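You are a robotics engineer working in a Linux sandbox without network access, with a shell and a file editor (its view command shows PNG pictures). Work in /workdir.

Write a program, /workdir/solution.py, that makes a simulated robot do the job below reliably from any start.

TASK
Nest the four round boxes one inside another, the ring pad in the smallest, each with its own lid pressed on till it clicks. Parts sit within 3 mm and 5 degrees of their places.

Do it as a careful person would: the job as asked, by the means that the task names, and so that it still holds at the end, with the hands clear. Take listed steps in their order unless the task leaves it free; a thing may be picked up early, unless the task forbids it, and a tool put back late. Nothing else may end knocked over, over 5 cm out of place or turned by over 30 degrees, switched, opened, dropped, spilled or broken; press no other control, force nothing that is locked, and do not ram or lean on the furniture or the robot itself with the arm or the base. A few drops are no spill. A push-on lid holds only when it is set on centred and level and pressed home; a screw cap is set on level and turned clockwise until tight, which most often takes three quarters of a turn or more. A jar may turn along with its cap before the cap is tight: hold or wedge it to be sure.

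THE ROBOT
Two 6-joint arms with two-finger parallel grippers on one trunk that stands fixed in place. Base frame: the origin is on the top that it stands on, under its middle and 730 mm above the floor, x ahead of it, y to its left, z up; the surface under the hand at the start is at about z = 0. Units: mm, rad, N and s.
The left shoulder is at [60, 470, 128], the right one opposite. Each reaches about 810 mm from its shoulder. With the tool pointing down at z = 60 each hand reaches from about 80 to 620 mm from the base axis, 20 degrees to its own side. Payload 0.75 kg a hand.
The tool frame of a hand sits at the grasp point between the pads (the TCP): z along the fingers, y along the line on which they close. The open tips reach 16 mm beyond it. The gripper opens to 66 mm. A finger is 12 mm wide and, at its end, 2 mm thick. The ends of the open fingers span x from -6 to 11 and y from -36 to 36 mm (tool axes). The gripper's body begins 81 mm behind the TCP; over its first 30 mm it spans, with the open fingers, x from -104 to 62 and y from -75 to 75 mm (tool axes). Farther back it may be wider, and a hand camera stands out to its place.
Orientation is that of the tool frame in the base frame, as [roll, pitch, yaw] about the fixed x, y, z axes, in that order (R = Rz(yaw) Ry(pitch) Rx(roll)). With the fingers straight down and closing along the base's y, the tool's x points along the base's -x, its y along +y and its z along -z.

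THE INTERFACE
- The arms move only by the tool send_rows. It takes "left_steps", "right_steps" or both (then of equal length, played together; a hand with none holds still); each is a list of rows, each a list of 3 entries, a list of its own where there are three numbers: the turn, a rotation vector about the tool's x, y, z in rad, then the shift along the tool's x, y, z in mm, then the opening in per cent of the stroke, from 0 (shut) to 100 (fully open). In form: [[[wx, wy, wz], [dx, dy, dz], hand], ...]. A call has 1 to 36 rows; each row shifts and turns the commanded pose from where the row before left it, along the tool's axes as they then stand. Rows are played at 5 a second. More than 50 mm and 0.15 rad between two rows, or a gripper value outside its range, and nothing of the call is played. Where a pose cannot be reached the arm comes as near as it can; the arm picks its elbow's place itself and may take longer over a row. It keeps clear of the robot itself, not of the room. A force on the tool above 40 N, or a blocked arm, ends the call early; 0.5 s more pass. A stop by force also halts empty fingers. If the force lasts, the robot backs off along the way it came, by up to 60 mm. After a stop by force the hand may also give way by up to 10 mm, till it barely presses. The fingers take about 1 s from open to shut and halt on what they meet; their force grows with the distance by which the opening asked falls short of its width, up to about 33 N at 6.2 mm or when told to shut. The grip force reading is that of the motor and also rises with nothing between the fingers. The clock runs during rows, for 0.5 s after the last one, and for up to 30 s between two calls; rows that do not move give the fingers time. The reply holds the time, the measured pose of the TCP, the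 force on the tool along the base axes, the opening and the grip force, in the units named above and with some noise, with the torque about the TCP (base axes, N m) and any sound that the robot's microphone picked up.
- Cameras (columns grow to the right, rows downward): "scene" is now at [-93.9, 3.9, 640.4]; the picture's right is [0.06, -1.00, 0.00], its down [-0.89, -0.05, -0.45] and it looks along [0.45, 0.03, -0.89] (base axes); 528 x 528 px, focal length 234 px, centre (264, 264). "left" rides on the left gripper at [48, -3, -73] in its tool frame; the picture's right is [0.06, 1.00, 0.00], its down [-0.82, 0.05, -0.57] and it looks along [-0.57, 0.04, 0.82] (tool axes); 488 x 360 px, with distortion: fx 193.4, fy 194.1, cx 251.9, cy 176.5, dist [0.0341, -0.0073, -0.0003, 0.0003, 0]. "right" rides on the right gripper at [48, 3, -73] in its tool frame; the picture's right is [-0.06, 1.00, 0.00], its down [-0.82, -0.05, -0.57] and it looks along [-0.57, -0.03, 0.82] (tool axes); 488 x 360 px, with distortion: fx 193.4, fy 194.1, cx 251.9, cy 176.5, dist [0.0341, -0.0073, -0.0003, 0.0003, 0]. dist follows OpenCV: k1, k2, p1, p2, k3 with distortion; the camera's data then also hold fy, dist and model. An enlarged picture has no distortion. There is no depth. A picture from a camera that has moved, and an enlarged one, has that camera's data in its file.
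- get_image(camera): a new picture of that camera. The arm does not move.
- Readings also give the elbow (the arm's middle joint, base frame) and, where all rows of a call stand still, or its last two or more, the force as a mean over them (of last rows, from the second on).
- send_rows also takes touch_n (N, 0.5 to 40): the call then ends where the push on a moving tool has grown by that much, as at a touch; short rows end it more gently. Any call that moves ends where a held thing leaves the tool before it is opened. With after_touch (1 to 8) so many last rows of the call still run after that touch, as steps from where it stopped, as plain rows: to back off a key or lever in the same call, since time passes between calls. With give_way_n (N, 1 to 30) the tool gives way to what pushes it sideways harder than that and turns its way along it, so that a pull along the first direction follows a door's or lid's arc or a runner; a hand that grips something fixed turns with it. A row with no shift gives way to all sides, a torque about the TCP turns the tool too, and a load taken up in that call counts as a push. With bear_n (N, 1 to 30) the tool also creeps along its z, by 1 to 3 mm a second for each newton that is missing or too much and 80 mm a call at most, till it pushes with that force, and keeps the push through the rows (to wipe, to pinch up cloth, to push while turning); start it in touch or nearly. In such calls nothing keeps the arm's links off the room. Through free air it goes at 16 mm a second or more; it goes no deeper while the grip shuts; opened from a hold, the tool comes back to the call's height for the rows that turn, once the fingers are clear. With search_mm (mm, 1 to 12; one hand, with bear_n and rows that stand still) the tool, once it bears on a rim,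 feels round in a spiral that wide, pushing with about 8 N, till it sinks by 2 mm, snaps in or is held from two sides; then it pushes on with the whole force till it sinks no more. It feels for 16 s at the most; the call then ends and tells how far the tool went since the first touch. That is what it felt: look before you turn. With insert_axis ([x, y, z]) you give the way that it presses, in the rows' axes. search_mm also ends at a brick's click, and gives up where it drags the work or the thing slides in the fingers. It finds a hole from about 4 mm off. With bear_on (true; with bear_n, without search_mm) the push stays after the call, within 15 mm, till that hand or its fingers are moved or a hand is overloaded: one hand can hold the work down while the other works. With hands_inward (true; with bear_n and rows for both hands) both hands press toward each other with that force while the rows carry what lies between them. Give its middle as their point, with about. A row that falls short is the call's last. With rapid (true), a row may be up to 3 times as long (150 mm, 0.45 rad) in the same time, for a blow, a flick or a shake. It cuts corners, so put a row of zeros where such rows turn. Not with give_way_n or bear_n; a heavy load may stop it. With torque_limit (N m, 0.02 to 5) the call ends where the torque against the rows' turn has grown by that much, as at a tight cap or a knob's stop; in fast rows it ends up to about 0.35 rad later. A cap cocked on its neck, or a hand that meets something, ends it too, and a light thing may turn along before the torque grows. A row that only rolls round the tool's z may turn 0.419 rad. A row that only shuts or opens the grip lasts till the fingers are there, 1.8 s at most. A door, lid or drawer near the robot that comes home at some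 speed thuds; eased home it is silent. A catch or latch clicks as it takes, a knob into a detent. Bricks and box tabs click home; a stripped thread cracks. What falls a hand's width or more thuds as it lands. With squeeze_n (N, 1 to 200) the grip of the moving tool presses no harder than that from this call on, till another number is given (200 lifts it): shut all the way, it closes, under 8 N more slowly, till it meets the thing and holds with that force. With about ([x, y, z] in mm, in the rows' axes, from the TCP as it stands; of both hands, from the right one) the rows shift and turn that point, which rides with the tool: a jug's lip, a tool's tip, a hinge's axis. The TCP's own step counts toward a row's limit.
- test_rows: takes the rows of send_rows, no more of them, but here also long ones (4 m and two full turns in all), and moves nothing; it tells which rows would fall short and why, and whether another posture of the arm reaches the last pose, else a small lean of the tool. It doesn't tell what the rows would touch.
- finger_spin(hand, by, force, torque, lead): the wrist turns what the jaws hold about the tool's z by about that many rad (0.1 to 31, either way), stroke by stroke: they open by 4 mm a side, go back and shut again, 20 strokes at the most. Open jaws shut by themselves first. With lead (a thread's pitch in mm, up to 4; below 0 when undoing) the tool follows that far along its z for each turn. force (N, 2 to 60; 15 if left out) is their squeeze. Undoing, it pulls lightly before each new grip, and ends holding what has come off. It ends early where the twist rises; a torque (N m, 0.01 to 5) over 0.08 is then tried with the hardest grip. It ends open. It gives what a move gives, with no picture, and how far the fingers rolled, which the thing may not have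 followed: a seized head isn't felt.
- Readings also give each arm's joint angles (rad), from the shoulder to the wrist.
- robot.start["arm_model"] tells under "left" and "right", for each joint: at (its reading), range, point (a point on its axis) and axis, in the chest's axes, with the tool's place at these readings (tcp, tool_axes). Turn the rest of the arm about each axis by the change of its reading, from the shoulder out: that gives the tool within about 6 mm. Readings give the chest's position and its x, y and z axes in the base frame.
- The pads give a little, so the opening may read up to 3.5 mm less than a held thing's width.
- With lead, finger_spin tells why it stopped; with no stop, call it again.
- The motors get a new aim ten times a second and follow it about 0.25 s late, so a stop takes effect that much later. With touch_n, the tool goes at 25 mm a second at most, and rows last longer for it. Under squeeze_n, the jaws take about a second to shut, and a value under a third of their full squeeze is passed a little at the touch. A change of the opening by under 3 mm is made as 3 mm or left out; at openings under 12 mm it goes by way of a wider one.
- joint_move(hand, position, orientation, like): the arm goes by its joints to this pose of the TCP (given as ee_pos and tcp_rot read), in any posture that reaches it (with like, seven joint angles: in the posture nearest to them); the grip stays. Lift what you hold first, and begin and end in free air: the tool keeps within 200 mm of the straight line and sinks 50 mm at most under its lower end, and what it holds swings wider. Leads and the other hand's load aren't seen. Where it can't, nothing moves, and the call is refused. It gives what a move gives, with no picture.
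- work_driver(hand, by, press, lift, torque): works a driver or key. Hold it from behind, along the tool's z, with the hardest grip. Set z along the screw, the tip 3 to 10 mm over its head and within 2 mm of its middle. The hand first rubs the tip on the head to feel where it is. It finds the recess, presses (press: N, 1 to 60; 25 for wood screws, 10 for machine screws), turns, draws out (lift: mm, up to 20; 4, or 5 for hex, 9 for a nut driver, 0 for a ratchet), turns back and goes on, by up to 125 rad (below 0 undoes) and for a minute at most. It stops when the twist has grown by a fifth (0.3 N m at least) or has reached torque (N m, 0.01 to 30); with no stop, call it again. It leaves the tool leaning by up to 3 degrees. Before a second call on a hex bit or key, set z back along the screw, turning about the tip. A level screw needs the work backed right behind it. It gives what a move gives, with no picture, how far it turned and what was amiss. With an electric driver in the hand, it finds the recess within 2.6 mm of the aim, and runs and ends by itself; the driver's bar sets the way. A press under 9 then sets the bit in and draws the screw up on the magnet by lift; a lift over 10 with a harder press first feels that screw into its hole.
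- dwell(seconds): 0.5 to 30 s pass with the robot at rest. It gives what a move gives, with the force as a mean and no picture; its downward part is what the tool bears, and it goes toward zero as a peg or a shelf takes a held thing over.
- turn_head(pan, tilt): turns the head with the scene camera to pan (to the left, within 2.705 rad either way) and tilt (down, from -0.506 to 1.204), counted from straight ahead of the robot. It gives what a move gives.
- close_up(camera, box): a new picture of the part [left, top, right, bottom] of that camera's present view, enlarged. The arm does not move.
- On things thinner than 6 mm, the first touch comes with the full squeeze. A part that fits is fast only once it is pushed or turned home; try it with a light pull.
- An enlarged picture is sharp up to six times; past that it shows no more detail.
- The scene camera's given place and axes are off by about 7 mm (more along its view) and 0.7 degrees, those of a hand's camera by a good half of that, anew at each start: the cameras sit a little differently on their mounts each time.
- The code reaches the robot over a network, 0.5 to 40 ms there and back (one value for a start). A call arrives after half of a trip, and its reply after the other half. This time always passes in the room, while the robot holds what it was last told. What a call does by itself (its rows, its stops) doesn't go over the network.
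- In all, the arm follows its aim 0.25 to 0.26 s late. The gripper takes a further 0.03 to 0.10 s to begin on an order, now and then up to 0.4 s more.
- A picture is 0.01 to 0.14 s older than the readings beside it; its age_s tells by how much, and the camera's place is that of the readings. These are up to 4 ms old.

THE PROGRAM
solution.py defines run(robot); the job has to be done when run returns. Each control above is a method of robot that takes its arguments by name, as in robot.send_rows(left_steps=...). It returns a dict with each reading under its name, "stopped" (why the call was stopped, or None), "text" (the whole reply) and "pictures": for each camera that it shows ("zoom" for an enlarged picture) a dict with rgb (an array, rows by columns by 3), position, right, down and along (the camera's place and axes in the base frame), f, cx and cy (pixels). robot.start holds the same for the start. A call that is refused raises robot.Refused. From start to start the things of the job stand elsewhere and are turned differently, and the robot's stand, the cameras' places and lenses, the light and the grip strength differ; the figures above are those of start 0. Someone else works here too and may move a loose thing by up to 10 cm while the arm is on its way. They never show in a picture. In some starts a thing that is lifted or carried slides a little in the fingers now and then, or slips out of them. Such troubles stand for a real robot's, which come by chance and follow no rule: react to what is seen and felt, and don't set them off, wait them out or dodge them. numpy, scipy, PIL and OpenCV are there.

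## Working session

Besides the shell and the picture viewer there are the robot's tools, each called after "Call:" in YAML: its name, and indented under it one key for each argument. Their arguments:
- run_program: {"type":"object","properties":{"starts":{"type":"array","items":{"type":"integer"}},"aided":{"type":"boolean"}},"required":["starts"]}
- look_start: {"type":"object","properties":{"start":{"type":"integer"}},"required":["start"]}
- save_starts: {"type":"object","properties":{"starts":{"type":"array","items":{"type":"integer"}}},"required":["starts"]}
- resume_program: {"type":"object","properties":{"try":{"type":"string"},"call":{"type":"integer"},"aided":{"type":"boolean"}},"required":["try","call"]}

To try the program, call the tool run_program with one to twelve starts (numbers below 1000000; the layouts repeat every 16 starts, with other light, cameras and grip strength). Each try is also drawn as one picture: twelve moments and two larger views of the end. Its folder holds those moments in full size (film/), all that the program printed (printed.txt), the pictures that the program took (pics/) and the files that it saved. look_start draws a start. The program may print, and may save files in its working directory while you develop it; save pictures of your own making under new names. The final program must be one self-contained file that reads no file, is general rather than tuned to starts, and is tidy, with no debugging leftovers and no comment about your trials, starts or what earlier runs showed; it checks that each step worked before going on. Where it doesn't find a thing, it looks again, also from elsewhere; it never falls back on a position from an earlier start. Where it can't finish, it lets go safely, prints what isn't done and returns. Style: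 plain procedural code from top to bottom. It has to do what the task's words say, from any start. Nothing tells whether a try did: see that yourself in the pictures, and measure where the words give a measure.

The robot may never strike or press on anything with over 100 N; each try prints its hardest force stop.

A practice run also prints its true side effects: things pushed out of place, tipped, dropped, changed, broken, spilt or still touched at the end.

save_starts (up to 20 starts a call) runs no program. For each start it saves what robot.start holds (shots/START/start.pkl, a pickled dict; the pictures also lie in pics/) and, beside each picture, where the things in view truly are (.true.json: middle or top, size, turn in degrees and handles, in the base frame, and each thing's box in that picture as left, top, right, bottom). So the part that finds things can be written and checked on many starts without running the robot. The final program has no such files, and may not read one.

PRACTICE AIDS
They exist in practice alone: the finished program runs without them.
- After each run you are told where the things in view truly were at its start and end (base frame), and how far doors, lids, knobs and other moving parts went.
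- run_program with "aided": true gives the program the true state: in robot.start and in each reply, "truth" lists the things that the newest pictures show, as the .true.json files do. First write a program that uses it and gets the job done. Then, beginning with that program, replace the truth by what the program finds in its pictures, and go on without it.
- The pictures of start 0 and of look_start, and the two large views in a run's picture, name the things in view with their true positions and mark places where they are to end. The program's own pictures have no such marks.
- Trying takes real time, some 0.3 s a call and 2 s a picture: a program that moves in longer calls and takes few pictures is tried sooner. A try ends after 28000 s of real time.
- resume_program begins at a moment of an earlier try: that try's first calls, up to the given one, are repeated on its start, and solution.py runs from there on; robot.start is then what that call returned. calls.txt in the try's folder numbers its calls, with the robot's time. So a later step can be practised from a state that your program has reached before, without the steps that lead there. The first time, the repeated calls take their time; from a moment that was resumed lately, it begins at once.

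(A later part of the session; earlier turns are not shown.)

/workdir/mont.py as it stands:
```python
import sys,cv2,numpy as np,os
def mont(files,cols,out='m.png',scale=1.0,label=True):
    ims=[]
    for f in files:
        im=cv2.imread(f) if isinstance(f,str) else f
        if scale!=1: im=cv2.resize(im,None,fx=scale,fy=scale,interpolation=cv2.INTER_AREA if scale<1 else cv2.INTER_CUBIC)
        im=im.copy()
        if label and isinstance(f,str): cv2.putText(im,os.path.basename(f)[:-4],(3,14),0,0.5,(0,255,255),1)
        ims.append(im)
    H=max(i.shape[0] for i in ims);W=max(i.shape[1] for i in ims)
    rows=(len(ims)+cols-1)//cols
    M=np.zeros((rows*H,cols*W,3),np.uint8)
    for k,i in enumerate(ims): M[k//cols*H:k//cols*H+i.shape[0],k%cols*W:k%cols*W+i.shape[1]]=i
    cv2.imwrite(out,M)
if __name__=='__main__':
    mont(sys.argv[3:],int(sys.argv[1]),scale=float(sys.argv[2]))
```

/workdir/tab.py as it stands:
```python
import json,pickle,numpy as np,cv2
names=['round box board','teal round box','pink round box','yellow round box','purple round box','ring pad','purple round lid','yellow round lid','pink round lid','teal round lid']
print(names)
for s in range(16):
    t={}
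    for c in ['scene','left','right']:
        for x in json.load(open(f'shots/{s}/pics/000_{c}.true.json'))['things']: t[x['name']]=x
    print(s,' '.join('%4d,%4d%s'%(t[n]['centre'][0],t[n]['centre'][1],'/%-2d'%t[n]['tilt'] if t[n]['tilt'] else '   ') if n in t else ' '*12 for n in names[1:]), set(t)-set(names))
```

```bash
cd /workdir; ls; ls dev; cat /tmp/bash_jobs.1000/db18d423652b/stdout | tail -40; cat dev/vis.py
```

```text
dev
m.png
mont.py
pics
runs
shots
solution.py
start0
tab.py
a1.py
a2.py
a3.py
base.py
col.py
ctl.py
e1.py
e2.py
e3.py
kin.py
log.py
m.png
obs.pkl
t1.py
t2.py
t3.py
t4.py
t5.py
t6.py
t7.py
util.py
vis.py
('get_image', ['stopped', 'text', 'taken', 'pictures'])
[   0.51    3.04 -107.48    0.54    0.18    4.42]
[('../runs/008_start14', 'left'), ('../runs/008_start14', 'right'), ('../runs/008_start5', 'left'), ('../runs/008_start5', 'right')] [[-6.   -1.8   8.65]
 [-5.16 -0.55 16.86]
 [ 1.9   1.55  2.88]
 [-5.86  3.57  7.97]]
0.30269320843091335 0.49562622739828255
import numpy as np, cv2
from types import SimpleNamespace as Record
from scipy.spatial.transform import Rotation

UP = np.array([0.0, 0.0, 1.0])
BOARD = 9.0
WALL = 2.8
WOOD = np.array([1.0, 0.85, 0.6])
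SHAPES = {
    'teal box': (76.0, 75.75, 73.3, 95.35), 'pink box': (58.05, 57.75, 55.0, 72.3),
    'yellow box': (40.0, 39.6, 36.95, 49.2), 'purple box': (21.9, 21.7, 18.95, 25.75),
    'teal lid': (79.25, 79.35, 0, 22.25), 'pink lid': (61.15, 61.35, 0, 20.15),
    'yellow lid': (43.2, 43.45, 0, 17.0), 'purple lid': (24.8, 25.2, 0, 13.4),
    'grey pad': (17.55, 17.4, 0, 19.0)}
KNOB_R, KNOB_H = 8.0, 14.0


def turn(vector):
    return Rotation.from_rotvec(vector).as_matrix()


def turn_vector(matrix):
    return Rotation.from_matrix(matrix).as_rotvec()


def unit(v):
    return v / np.maximum(np.linalg.norm(v, axis=-1, keepdims=True), 1e-9)


def ramp(x, low, high):
    return np.clip((x - low) / (high - low), 0, 1)


def new_part(name, foot):
    colour, kind = name.split()
    radius, top, inner, height = SHAPES[name]
    return Record(name=name, colour=colour, kind=kind, r=radius, top=top, inner=inner, h=height, p=np.array(foot, float), R=np.eye(3))


def hue_and_saturation(rgb):
    a = rgb[..., 0] - (rgb[..., 1] + rgb[..., 2]) / 2
    b = (rgb[..., 1] - rgb[..., 2]) * 0.866
    return np.degrees(np.arctan2(b, a)), np.hypot(a, b) / (rgb.max(-1) + 12)


def white_balance(rgb):
    rgb = cv2.GaussianBlur(rgb.astype(np.float32), (0, 0), 1.5)
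    hue, sat = hue_and_saturation(rgb)
    wood = (hue > 27) & (hue < 50) & (sat > 0.21) & (sat < 0.42) & (rgb[..., 0] > 80)
    if wood.sum() < 2000:
        return None
    gain = WOOD / np.median(rgb[wood] / rgb[wood][:, :1], axis=0)
    return (gain / gain.mean()).astype(np.float32)


def likeness(rgb, colour):
    hue, sat = hue_and_saturation(rgb)
    if colour == 'grey':
        return ramp(sat, 0.25, 0.15) * ramp(np.abs(hue - 40), 85, 45).clip(ramp(sat, 0.12, 0.07), 1) * ramp(rgb.max(-1), 45, 70)
    middle, spread, low, high = {'teal': (183, 35, 0.15, 0.40), 'pink': (-10, 28, 0.12, 0.25),
                                 'yellow': (43, 30, 0.35, 0.55), 'purple': (-78, 50, 0.08, 0.24)}[colour]
    off = np.abs((hue - middle + 180) % 360 - 180)
    return ramp(off, 1.3 * spread, 0.6 * spread) * ramp(sat, low, high)


def new_view(picture, gain, eye=None):
    if eye is None:
        u, _, vt = np.linalg.svd(np.array([picture['right'], picture['down'], picture['along']]).T)
        eye = Record(p=np.array(picture['position'], float), R=u @ vt)
    dist = picture.get('dist')
    rgb = cv2.GaussianBlur(picture['rgb'].astype(np.float32), (0, 0), 0.6) * gain
    return Record(eye=eye, rgb=rgb, f=np.array([picture['f'], picture.get('fy', picture['f'])]),
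                  centre=np.array([picture['cx'], picture['cy']]) - 0.5,
                  dist=np.zeros(5) if dist is None else np.array(dist))


def project(view, points):
    local = (points - view.eye.p) @ view.eye.R
    xy = local[..., :2] / np.maximum(local[..., 2:], 1.0)
    k1, k2, p1, p2, _ = view.dist
    x, y = xy[..., 0], xy[..., 1]
    rr = np.minimum(x * x + y * y, 3.5)
    radial = 1 + k1 * rr + k2 * rr * rr
    bent = np.stack([x * radial + 2 * p1 * x * y + p2 * (rr + 2 * x * x),
                     y * radial + p1 * (rr + 2 * y * y) + 2 * p2 * x * y], -1)
    return bent * view.f + view.centre


def sample(image, pixels):
    pixels = pixels.astype(np.float32)
    return cv2.remap(image, pixels[..., 0], pixels[..., 1], cv2.INTER_LINEAR, borderMode=cv2.BORDER_REPLICATE)


def in_picture(view, pixels, margin=2):
    size = np.array(view.rgb.shape[1::-1])
    return np.all((pixels > margin) & (pixels < size - 1 - margin), axis=-1)


def outline(part, eye, count=120):
    """Visible edge points, their directions, steps towards the coloured side, and the sort of edge."""
    axis = part.R[:, 2]
    angle = np.linspace(0, 2 * np.pi, count, endpoint=False)
    out = np.outer(np.cos(angle), part.R[:, 0]) + np.outer(np.sin(angle), part.R[:, 1])
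    along = np.cross(axis, out)
    facing = np.sum(out * unit(eye.p - part.p - part.r * out), axis=1)
    top = part.p + part.h * axis
    back, front = facing < -0.02, facing > 0.05
    pieces = [(top + part.top * out[back], along[back], -out[back], 0),
              (part.p + part.r * out[front], along[front], axis + 0 * out[front], 1)]
    if part.kind == 'box':
        pieces.append((top + part.inner * out, along, out, 2))
    if part.kind == 'lid':
        pieces.append((top + part.top * out[front], along[front], -out[front], 3))
    sight = eye.p - part.p
    sight = sight - axis * (sight @ axis)
    distance = np.linalg.norm(sight)
    if distance > 1.2 * part.r:
        heights = np.linspace(0.1, 0.9, max(3, int(part.h / part.r * count / 9)))[:, None] * part.h
        cos = part.r / distance
        for side in (-1, 1):
            normal = cos * unit(sight) + side * np.sqrt(1 - cos * cos) * np.cross(axis, unit(sight))
            pieces.append((part.p + part.r * normal + heights * axis, axis + 0 * heights, -normal + 0 * heights, 4))
    return [np.concatenate([piece[i] for piece in pieces]) for i in range(3)] + \
           [np.concatenate([np.full(len(piece[0]), piece[3]) for piece in pieces])]


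def hidden_by(part, eye, points, margin=1.0):
    """Which points lie behind the part, as seen from the eye."""
    start = (points - part.p) @ part.R
    step = (eye.p - part.p) @ part.R - start
    solids = [(part.r + margin, 0.0, part.h + margin)]
    if part.kind == 'lid':
        solids.append((KNOB_R + margin, part.h, part.h + KNOB_H + margin))
    hidden = np.zeros(len(points), bool)
    rise = np.where(np.abs(step[:, 2]) < 1e-6, 1e-6, step[:, 2])
    for radius, low, high in solids:
        t0, t1 = np.sort(np.clip([(low - start[:, 2]) / rise, (high - start[:, 2]) / rise], 0, 1), axis=0)
        nearest = np.clip(-np.sum(start[:, :2] * step[:, :2], 1) / (np.sum(step[:, :2] ** 2, 1) + 1e-9), t0, t1)
        radius_at = [np.linalg.norm(start[:, :2] + t[:, None] * step[:, :2], axis=1) for t in (nearest, t0, t1)]
        hit = (t1 > t0) & (radius_at[0] < radius)
        if part.kind == 'box':
            hit &= np.maximum(radius_at[1], radius_at[2]) > part.inner - margin
        hidden |= hit
    return hidden


def find_edges(view, part, others, reach):
    """Look for the part's edges within reach (px) of where they should be."""
    points, along, inward, sort = outline(part, view.eye)
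    pixels = project(view, points)
    keep = in_picture(view, pixels, 4)
    for other in others:
        if other is not part and keep.any():
            keep &= ~hidden_by(other, view.eye, points)
    points, along, inward, sort, pixels = points[keep], along[keep], inward[keep], sort[keep], pixels[keep]
    if not len(points):
        return None
    tangent = unit(project(view, points + 0.1 * along) - pixels)
    normal = tangent[:, ::-1] * [1, -1]
    normal *= -np.sign(np.sum(normal * (project(view, points + 0.1 * inward) - pixels), 1))[:, None]
    slope = np.stack([np.sum(normal * (project(view, points + 0.1 * e) - pixels), 1) for e in np.eye(3)], 1) / 0.1
    steps = np.arange(-reach - 4, reach + 4.01, 0.5)
    line = pixels[:, None] + steps[:, None] * normal[:, None]
    strips = [sample(view.rgb, line + k * tangent[:, None]) for k in (-1.5, 0, 1.5)]
    profile = sum(strips) / 3
    like = likeness(profile, part.colour)
    change = np.linalg.norm(profile[:, 2:] - profile[:, :-2], axis=2) / (profile[:, 1:-1].mean(2) + 30)
    change = np.pad(change, ((0, 0), (1, 1)))
    inside = np.maximum(np.roll(like, 3, 1), np.roll(like, 5, 1))
    outside = np.minimum(np.roll(like, -3, 1), np.roll(like, -5, 1))
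    drop = np.where(sort[:, None] == 3, np.minimum(np.roll(like, 6, 1), np.roll(like, -7, 1)), inside - outside)
    strength = cv2.blur(change, (3, 1))
    score = drop.clip(0) * strength * (np.abs(steps) <= reach) / (1 + (steps / reach) ** 2)
    best = score.argmax(1)
    rows = np.arange(len(best))[:, None]
    window = (best[:, None] + np.arange(-4, 5)).clip(0, len(steps) - 1)
    weight = change[rows, window] ** 2
    offset = np.sum(weight * steps[window], 1) / (weight.sum(1) + 1e-9)
    across = np.linalg.norm(strips[0] - strips[2], axis=2) / 3 / (profile.mean(2) + 30)
    good = (drop[rows[:, 0], best] > 0.35) & (strength[rows[:, 0], best] > 0.03)
    good &= across[rows, window].sum(1) < 0.55 * change[rows, window].sum(1)
    good &= in_picture(view, pixels + offset[:, None] * normal)
    return Record(view=view, part=part, expected=len(points), points=points[good], slope=slope[good],
                  offset=offset[good], sort=sort[good], pixels=pixels[good], normal=normal[good])


def fit(views, parts, free, reaches=(12, 6, 3, 2), blockers=()):
    """Move the free things (parts or eyes, each with its leeway in mm and rad) till the outlines meet the edges."""
    first = [(thing.p.copy(), thing.R.copy()) for thing, _ in free]
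    index = {id(thing): 6 * i for i, (thing, _) in enumerate(free)}
    stiffness = np.concatenate([1 / np.array(leeway, float) ** 2 for _, leeway in free])
    for reach in reaches:
        found = [find_edges(view, part, list(parts) + list(blockers), reach) for view in views for part in parts]
        found = [edges for edges in found if edges is not None]
        blocks = [np.zeros((0, len(stiffness)))]
        for edges in found:
            block = np.zeros((len(edges.offset), len(stiffness)))
            for thing, sign in ((edges.part, 1), (edges.view.eye, -1)):
                if id(thing) in index:
                    i = index[id(thing)]
                    block[:, i:i + 6] = sign * np.hstack([edges.slope, np.cross(edges.points - thing.p, edges.slope)])
            blocks.append(block)
        A = np.vstack(blocks)
        b = np.concatenate([np.zeros(0)] + [edges.offset for edges in found])
        moved = np.concatenate([np.r_[thing.p - p, turn_vector(thing.R @ R.T)] for (thing, _), (p, R) in zip(free, first)])
        x = np.zeros(len(stiffness))
        for scale in np.geomspace(reach, max(reach / 8, 0.5), 6):
            weight = 1 / (1 + ((b - A @ x) / scale) ** 2) ** 2
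            normal_matrix = A.T @ (A * weight[:, None]) + np.diag(stiffness)
            x = np.linalg.solve(normal_matrix, A.T @ (weight * b) - stiffness * moved)
        for i, (thing, _) in enumerate(free):
            thing.p = thing.p + x[6 * i:6 * i + 3]
            thing.R = turn(x[6 * i + 3:6 * i + 6]) @ thing.R
    doubt = np.sqrt(np.diag(np.linalg.inv(normal_matrix))).reshape(-1, 6)
    for edges, block in zip(found, blocks[1:]):
        edges.offset = edges.offset - block @ x
    return Record(found=found, doubt=doubt)
```

```bash
cd /workdir; cat dev/kin.py dev/ctl.py dev/log.py dev/util.py; cat dev/t5.py; cat dev/t7.py
```

```text
import numpy as np
from scipy.spatial.transform import Rotation as Rot
def rv(w): return Rot.from_rotvec(w).as_matrix()
def vr(R): return Rot.from_matrix(R).as_rotvec()
J=[0,1,3,4,5,6]
class Arm:
    def __init__(s,start,h):
        m=start['arm_model'][h]
        s.at=np.array(m['at'])[J];s.ax=np.array(m['axis'])[J];s.ax/=np.linalg.norm(s.ax,axis=1)[:,None]
        s.pt=np.array(m['point'])[J]+[0,0,128];s.tcp=np.array(m['tcp'])+[0,0,128]
        u,_,v=np.linalg.svd(np.array(m['tool_axes']).T);s.R=u@v
    def fk(s,q):
        R=np.eye(3);t=np.zeros(3);A=[];P=[]
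        for i in range(6):
            A.append(R@s.ax[i]);P.append(R@s.pt[i]+t)
            Q=rv(s.ax[i]*(q[i]-s.at[i]));t=R@(s.pt[i]-Q@s.pt[i])+t;R=R@Q
        p=R@s.tcp+t;A=np.array(A);P=np.array(P)
        s.A=A;s.P=P
        return p,R@s.R,np.vstack([np.cross(A,p-P).T,A.T])
    def ik(s,p,R,q):
        q=np.array(q,float)
        for i in range(8):
            p0,R0,Jm=s.fk(q);e=np.r_[p-p0,vr(R@R0.T)]
            q+=np.linalg.solve(Jm,e)
            if abs(e).max()<1e-6:break
        return q
D0=np.array([3.5,16,9,4,5,4])*1e-3
class Hand:
    def __init__(s,robot,h):
        s.robot=robot;s.h=h;s.A=Arm(robot.start,h);s.grip=100;s.note(robot.start)
        s.cp=s.p+[0,0,2];s.cR=s.R.copy();s.mid=np.zeros(6);s.d=D0.copy()
    def note(s,r):
        h=s.h;s.r=r;s.p=np.array(r[h+'_ee_pos']);s.R=Rot.from_euler('xyz',r[h+'_tcp_rot']).as_matrix()
        s.q=s.A.ik(s.p,s.R,np.array(r[h+'_joint angles'])[J]);s.gap=r[h+'_finger_gap'];s.F=np.array(r[h+'_ft_force'])
        return r
    def rows(s,p,R,v=25):
        dp=p-s.cp;dw=vr(R@s.cR.T);n=int(max(1,np.ceil(np.linalg.norm(dp)/v),np.ceil(np.linalg.norm(dw)/0.1)));out=[]
        for i in range(n):
            out.append([(s.cR.T@dw/n).tolist(),(s.cR.T@dp/n).tolist(),s.grip]);s.cR=rv(dw/n)@s.cR
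        s.cp=np.array(p,float)
        return out
    def send(s,rows,**kw):
        return s.note(s.robot.send_rows(**{s.h+'_steps':rows},**kw))
    def go(s,p,R,it=4,tol=0.35,v=25):
        p=np.array(p,float);qt=s.A.ik(p,R,s.q) if np.linalg.norm(p-s.p)<30 and np.linalg.norm(vr(R@s.R.T))<.2 else None
        if qt is None:
            qt=s.q
            for a in np.linspace(0,1,8)[1:]: qt=s.A.ik(s.p+(p-s.p)*a,rv(vr(R@s.R.T)*a)@s.R,qt)
        log=[]
        for k in range(it):
            q0=s.q.copy();e=qt-q0
            lev=np.array([500,500,350,200,200,100])
            sg=np.sign(e)*(abs(e)*lev>0.15)
            peak=qt+s.mid+sg*s.d
            rows=s.rows(*s.A.fk(peak)[:2],v=v);rows+=[[[0,0,0],[0,0,0],s.grip]]*2;rows+=s.rows(*s.A.fk(qt+s.mid)[:2])
            s.send(rows)
            moved=(s.q-q0)*sg;lag=peak-s.q
            new=lag-sg*s.d
            ok=(sg!=0)
            s.mid=np.where(ok,new,s.mid)
            err=np.linalg.norm(p-s.p);ew=np.linalg.norm(vr(R@s.R.T))
            log.append('%.1f/%.0f'%(err,ew*1000))
            print('   ',np.round(e*1000,1),np.round((qt-s.q)*1000,1),np.round(lag*1000,1))
            if err<tol and ew<0.004:break
        print(s.h,p,log,np.round(s.mid*1000,1))
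def pose(az,lean=0):
    return rv([0,0,az])@rv([0,-lean,0])@np.diag([-1.,1,-1])
import pickle, time
class Logged:
    def __init__(self, robot):
        self._r = robot; self.start = robot.start; self.Refused = robot.Refused; self.log = []; self.n = 0; self.tag = ''
        self._add('start', {}, robot.start)
    def _add(self, name, kw, r):
        q = {k: v for k, v in r.items() if k != 'pictures'}
        q['pictures'] = {c: {k: v for k, v in p.items() if k != 'rgb'} for c, p in r.get('pictures', {}).items()}
        if q['pictures'] and name != 'start': self.n += 1
        self.log.append(dict(call=name, kw=kw, r=q, pic=self.n if q['pictures'] else None, tag=self.tag))
    def __getattr__(self, name):
        def f(**kw):
            r = getattr(self._r, name)(**kw); self._add(name, kw, r); return r
        return f
    def save(self):
        pickle.dump(self.log, open('log.pkl', 'wb'))
import pickle,json,glob,cv2,numpy as np,os,sys
sys.path.insert(0,'/workdir')
from mont import mont
np.set_printoptions(precision=2,suppress=True,linewidth=200)
FILES={}
def loadlog(d):
    L=pickle.load(open(d+'/log.pkl','rb'))
    fs=sorted((f for f in glob.glob(d+'/pics/*.png') if int(os.path.basename(f).split('_')[0])>0),key=lambda f:int(os.path.basename(f).split('_')[0]))
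    ks=[k for k,e in enumerate(L) if k and e['r']['pictures']]
    if len(fs)!=len(ks): print('pictures',len(fs),'calls',len(ks))
    FILES[d]=dict(zip(ks,fs));return L
def pic(d,k,cam=None):
    f=FILES[d][k] if k else '%s/pics/000_%s.png'%(d,cam)
    p=json.load(open(f[:-4]+'.json'));p['rgb']=cv2.imread(f)[:,:,::-1].copy();return p
def tname(n): return 'grey pad' if 'pad' in n else n.replace(' round','')
def draw(view,found,k=2,V=None,parts=()):
    im=cv2.resize(np.clip(view.rgb,0,255).astype(np.uint8)[:,:,::-1],None,fx=k,fy=k,interpolation=cv2.INTER_CUBIC)
    for p in parts:
        for x in V.project(view,V.outline(p,view.eye)[0]):
            if abs(x).max()<3000: cv2.circle(im,tuple(np.round((x+.5)*k-.5).astype(int)),0,(255,255,255),-1)
    for e in found:
        if e.view is view:
            for x,n,o in zip(e.pixels,e.normal,e.offset):
                cv2.circle(im,tuple(np.round((x+n*o+.5)*k-.5).astype(int)),1,(0,255,0) if abs(o)<.7 else (0,0,255),-1)
    return im
from util import *
from kin import *
from scipy.optimize import least_squares
for d,h,st,obs in pickle.load(open('obs.pkl','rb')):
    A=Arm(st,h)
    mp=np.array([o['tR'].T@(o['e0'][0]-o['tp']) for o in obs]);mR=Rot.from_matrix([o['tR'].T@o['e0'][1] for o in obs]).mean().as_matrix()
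    print(d,h,mp.mean(0),mp.std(0),np.std([vr(mR.T@o['tR'].T@o['e0'][1]) for o in obs],0)*1000);mp=mp.mean(0)
    for o in obs:
        R=o['e0'][1]@mR.T;o['qq']=A.ik(o['e0'][0]-R@mp,R,o['q'][J]);A.fk(o['qq'])
        wp=A.P[4];o['g']=np.array([np.cross(A.A[i],wp-A.P[i])[2] for i in (1,2)]+[np.cross(A.A[i],o['tp']-A.P[i])[2] for i in (3,4)])/400
    def res(x,sig):
        out=[]
        for o in obs:
            dq=x[:6].copy();dq[1:5]+=x[12:16]*o['g']
            p,R,_=A.fk(o['qq']+dq);c=p+R@(mp+x[6:9]);cR=R@rv(x[9:12])@mR
            c=rv(x[19:22])@(c-A.pt[0])+A.pt[0]+x[16:19];cR=rv(x[19:22])@cR
            out.append(np.r_[(c-o['e'][0])/.2,vr(cR@o['e'][1].T)/.001])
        return np.r_[np.ravel(out),x/sig]
    for name,sig in (('q+mount',[.05]*6+[5]*3+[.008]*3+[1e-6]*4+[1e-3]*3+[1e-6]*3),('+sag',[.05]*6+[5]*3+[.008]*3+[.02]*4+[1e-3]*3+[1e-6]*3),('+base',[.05]*6+[5]*3+[.008]*3+[.02]*4+[4]*3+[.01]*3)):
        sig=np.array(sig);x=least_squares(res,np.zeros(22),args=(sig,),x_scale=sig).x
        r=res(x,sig)[:-22].reshape(-1,6)*[.2,.2,.2,1,1,1]
        print(name,'rms',r.std(0),'max',abs(r).max(0));print('    dq',x[:6]*1000,'mount',x[6:9],x[9:12]*1000,'sag',x[12:16]*1000,'base',x[16:19],x[19:]*1000)
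from util import *
import vis as V
from vis import *
from scipy.optimize import least_squares
# finger silhouettes: fit shared shape + per-camera mount offset
data=[]
for d in ('../runs/008_start5','../runs/008_start14'):
    L=loadlog(d)
    if d[-1]=='5': print([ (e['call'],list(e['r'].keys())[:6]) for e in L if e['call']=='get_image'][0])
    for k,e in enumerate(L):
        if e['call']=='close_up' and e['kw']['camera']!='scene':
            h=e['kw']['camera'];r=L[k-1]['r'];gap=r[h+'_finger_gap']
            if gap<5: continue
            v=new_view(pic(d,k),1.0)
            tp=np.array(r[h+'_ee_pos']);tR=Rotation.from_euler('xyz',r[h+'_tcp_rot']).as_matrix()
            v.eye.p=tR.T@(v.eye.p-tp)-[2.5,0,16];v.eye.R=tR.T@v.eye.R
            dark=((v.rgb.max(2)<62)&(np.ptp(v.rgb,axis=2)<14)).astype(np.uint8)
            dark=cv2.morphologyEx(dark,cv2.MORPH_OPEN,np.ones((3,3)))
            cs=sorted(cv2.findContours(dark,cv2.RETR_EXTERNAL,cv2.CHAIN_APPROX_NONE)[0],key=len)[-2:]
            P=np.vstack([c[:,0] for c in cs]).astype(float);P=P[in_picture(v,P,3)]
            data.append(((d,h),gap,v,P,v.eye.p.copy()))
keys=sorted(set(x[0] for x in data))
def segs(s,gap):
    out=[]
    for sg in (-1,1):
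        y=gap/2-s[0]
        a=np.array([s[1],sg*y,0]);b=np.array([-s[1],sg*y,0]);c=np.array([s[1],sg*(y+s[2]),0])
        out+=[(a,b),(b,b+25*np.array([-s[3],sg*s[4],-1])),(c,c+25*np.array([s[3],sg*s[5],-1])),(a,c)]
    return out
def res(x,lim):
    out=[]
    for key,gap,v,P,p0 in data:
        i=6+3*keys.index(key);v.eye.p=p0+x[i:i+3];D=[]
        for a,b in segs(x,gap):
            a,b=project(v,np.array([a,b]));t=np.clip((P-a)@(b-a)/((b-a)@(b-a)),0,1);D.append(np.linalg.norm(P-a-t[:,None]*(b-a),axis=1))
        out.append(np.minimum(np.min(D,0),lim))
    return np.r_[np.concatenate(out),(x[3]-.37)*300]
x=np.r_[2.3,5,1,.37,.125,.47,np.zeros(12)]
for lim in (40,20,8,3,1.5): x=least_squares(res,x,args=(lim,),loss='soft_l1').x
print(x[:6]);print(keys,x[6:].reshape(-1,3));r=res(x,1.5);print(np.mean(r<1.5),np.median(r[r<1.5]))
```

View /workdir/start0/pics/000_scene.png

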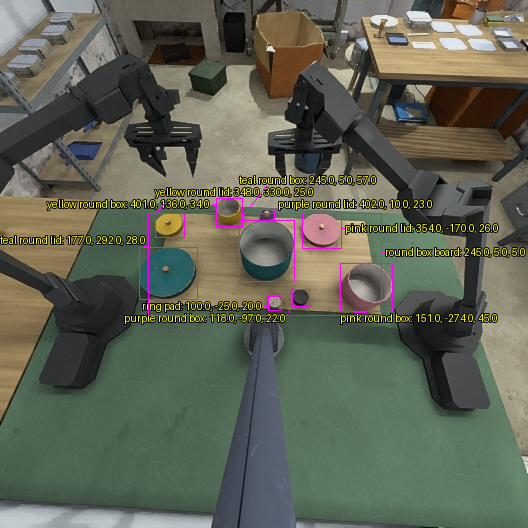

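```bash
cd /workdir; python3 tab.py; ls runs runs/008_start5 runs/008_start5/pics | head -80; cat dev/e3.py
```

```text
['round box board', 'teal round box', 'pink round box', 'yellow round box', 'purple round box', 'ring pad', 'purple round lid', 'yellow round lid', 'pink round lid', 'teal round lid']
0  245,   5     151,-274     401, 136     118, -97     100, -25     402,  10     348, 330     354,-170     177, 292    set()
1  295,   5     147,-266     440, 147     143,  -8     169,  77     446,  -8     412, 284     393,-229     223, 299    set()
2  345, -45     249,-391/8   486, 102     204,-128     237,  45     306,-182     480, 264/11  484,-298     289, 256    set()
3  295,   5     136,-297     459, 117/14  196,-159     183,  91     432,   8     429, 346/8   400,-288     233, 240    set()
4  295,   5     173,-255     449, 114     151, -38     149,  58     366,-337/16  393, 354/9   387,-182     233, 240    set()
5  295,   5     170,-280     390, 170     190,-120     147, -23     405,-105     426, 288     392,-256     219, 325    set()
6  295,   5     184,-282     450, 141     159,-158     175,  23     435, -95     441, 296/1   353,-273     223, 302    set()
7  345,  55     246,-269     479, 212     206,  89     230,  -9     480,  79     486, 356/11  432,-281/8   280, 344    set()
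8  345, -45     172,-287/8   460, 138     219, -97     230, -13     503,-159     467, 262     334,-379/8   278, 210    set()
9  345,   5     204,-212     486, 155     201, -93     212,   9     495,  -4     493, 330/8   448,-273     270, 321    set()
10  295,   5     202,-271     420, 203     160,  37     170, 110     413, -57     403, 331     373,-277     233, 240    set()
11  345, -45     213,-243     471, 153     201, -62     205,  10     497, -91     432, 289/12  415,-232     268, 142    set()
12  295,   5     171,-289     438, 137     155, -62     170, 110     460,  38/21  450, 303/10  430,-297/7   220, 304    set()
13  345, -45     248,-228     384, 109     214, -15     220,  60     478, -80     471, 248     453,-368/7   268, 269    set()
14  295,   5     127,-276/8   439,  66     183,-140     145, -15     260,-201     435, 235     378,-177     217, 234    set()
15  345, -45     182,-294/9   510, 117/13  216,-152     249,  67     480,-127     445, 230     400,-295     283, 190    set()
runs:
002_start1
003_start0
004_start0
005_start0
006_start14
006_start5
008_start14
008_start5

runs/008_start5:
calls.txt
film
film.png
log.pkl
pics
printed.txt
solution.py

runs/008_start5/pics:
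000_left.json
000_left.png
000_right.json
000_right.png
000_scene.json
000_scene.png
003_zoom.json
003_zoom.png
005_zoom.json
005_zoom.png
008_zoom.json
008_zoom.png
010_zoom.json
010_zoom.png
012_left.json
012_left.png
017_zoom.json
017_zoom.png
019_zoom.json
019_zoom.png
022_zoom.json
022_zoom.png
024_zoom.json
024_zoom.png
026_right.json
026_right.png
168_zoom.json
168_zoom.png
169_zoom.json
169_zoom.png
171_zoom.json
171_zoom.png
174_zoom.json
174_zoom.png
175_zoom.json
175_zoom.png
np.set_printoptions(precision=1,suppress=True,linewidth=200)
def zoom(robot,P,half=44):
    p=robot.start['pictures']['scene'];d=np.array(P)-p['position']
    c=[p['cx']+p['f']*d@p['right']/(d@p['along']),p['cy']+p['f']*d@p['down']/(d@p['along'])]
    return robot.close_up(camera='scene',box=[int(c[0]-half),int(c[1]-half),int(c[0]+half),int(c[1]+half)])
Z=[[0,0,0],[0,0,0]]
def run(robot):
    robot=Logged(robot)
    try:
        Hs={h:Hand(robot,h) for h in ('left','right')}
        for h,sg in (('left',-1),('right',1)):
            H=Hs[h]
            H.send(H.rows(np.array([240,-sg*120,190]),pose(0,-0.2)))
            for g in (100,60,25,0):
                H.grip=g;robot.tag='grip%d'%g;H.send([Z+[g]]*3);robot.close_up(camera=h,box=[150,70,350,218])
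            H.grip=100;H.send([Z+[100]]*3);robot.get_image(camera=h)
            if h=='left': H.send(H.rows(np.array([330,480,200]),pose(0)))
        H=Hs['right']
        H.send(H.rows(np.array([250,-60,150]),pose(1.0)))
        for j,amp in enumerate(np.array([14,45,28,16,16,16])*1e-3):
            qc=H.A.ik(H.cp,H.cR,H.q)
            for a in [-1,-.7,-.4,-.2,0,.2,.4,.6,.8,1,.7,.4,.2,0,-.2,-.4,-.6,-.8,-1,0]:
                robot.tag='j%d %f'%(j,a*amp)
                H.send(H.rows(*H.A.fk(qc+np.eye(6)[j]*a*amp)[:2]))
        P=np.array([220,0,250.]);ray=P-robot.start['pictures']['scene']['position'];ray/=np.linalg.norm(ray)
        z=np.array([0,1.,0]);z-=ray*(z@ray);z/=np.linalg.norm(z)
        R=np.array([ray,np.cross(z,ray),z]).T
        H.send(H.rows(np.array([250,-60,230]),pose(1.4)))
        H.send(H.rows(P,R));H.send([Z+[100]]*3)
        robot.tag='profile'
        zoom(robot,P-z*45);zoom(robot,P-z*70,90)
        H.send([Z+[0]]*3);zoom(robot,P-z*45)
        H.send(H.rows(P,R@rv([0,0,1.57])));zoom(robot,P-z*45);zoom(robot,P-z*70,90)
    finally: robot.save()
```

```bash
cd /workdir; python3 mont.py 3 0.9 runs/008_start5/pics/003_zoom.png runs/008_start5/pics/008_zoom.png runs/008_start5/pics/010_zoom.png runs/008_start14/pics/017_zoom.png runs/008_start14/pics/024_zoom.png runs/008_start5/pics/012_left.png; cat runs/008_start5/pics/003_zoom.json; cat runs/008_start5/pics/012_left.json; python3 -c "
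import cv2;print(cv2.imread('m.png').shape)"
```

```text
{"position": [207.7, 120.0, 269.3], "right": [-0.0524, 0.9985, 0.0119], "down": [0.9111, 0.043, 0.4099], "along": [0.4088, 0.0323, -0.912], "f": 475.1, "cx": 248.6, "cy": 257.9, "age_s": 0.019}{"position": [206.9, 118.5, 268.8], "right": [-0.0585, 0.9982, 0.0125], "down": [0.9111, 0.0483, 0.4094], "along": [0.408, 0.0353, -0.9123], "f": 193.4, "cx": 251.9, "cy": 176.5, "fy": 194.1, "dist": [0.0341, -0.0073, -0.0003, 0.0003, 0], "model": "radial", "age_s": 0.047}(648, 1317, 3)
```

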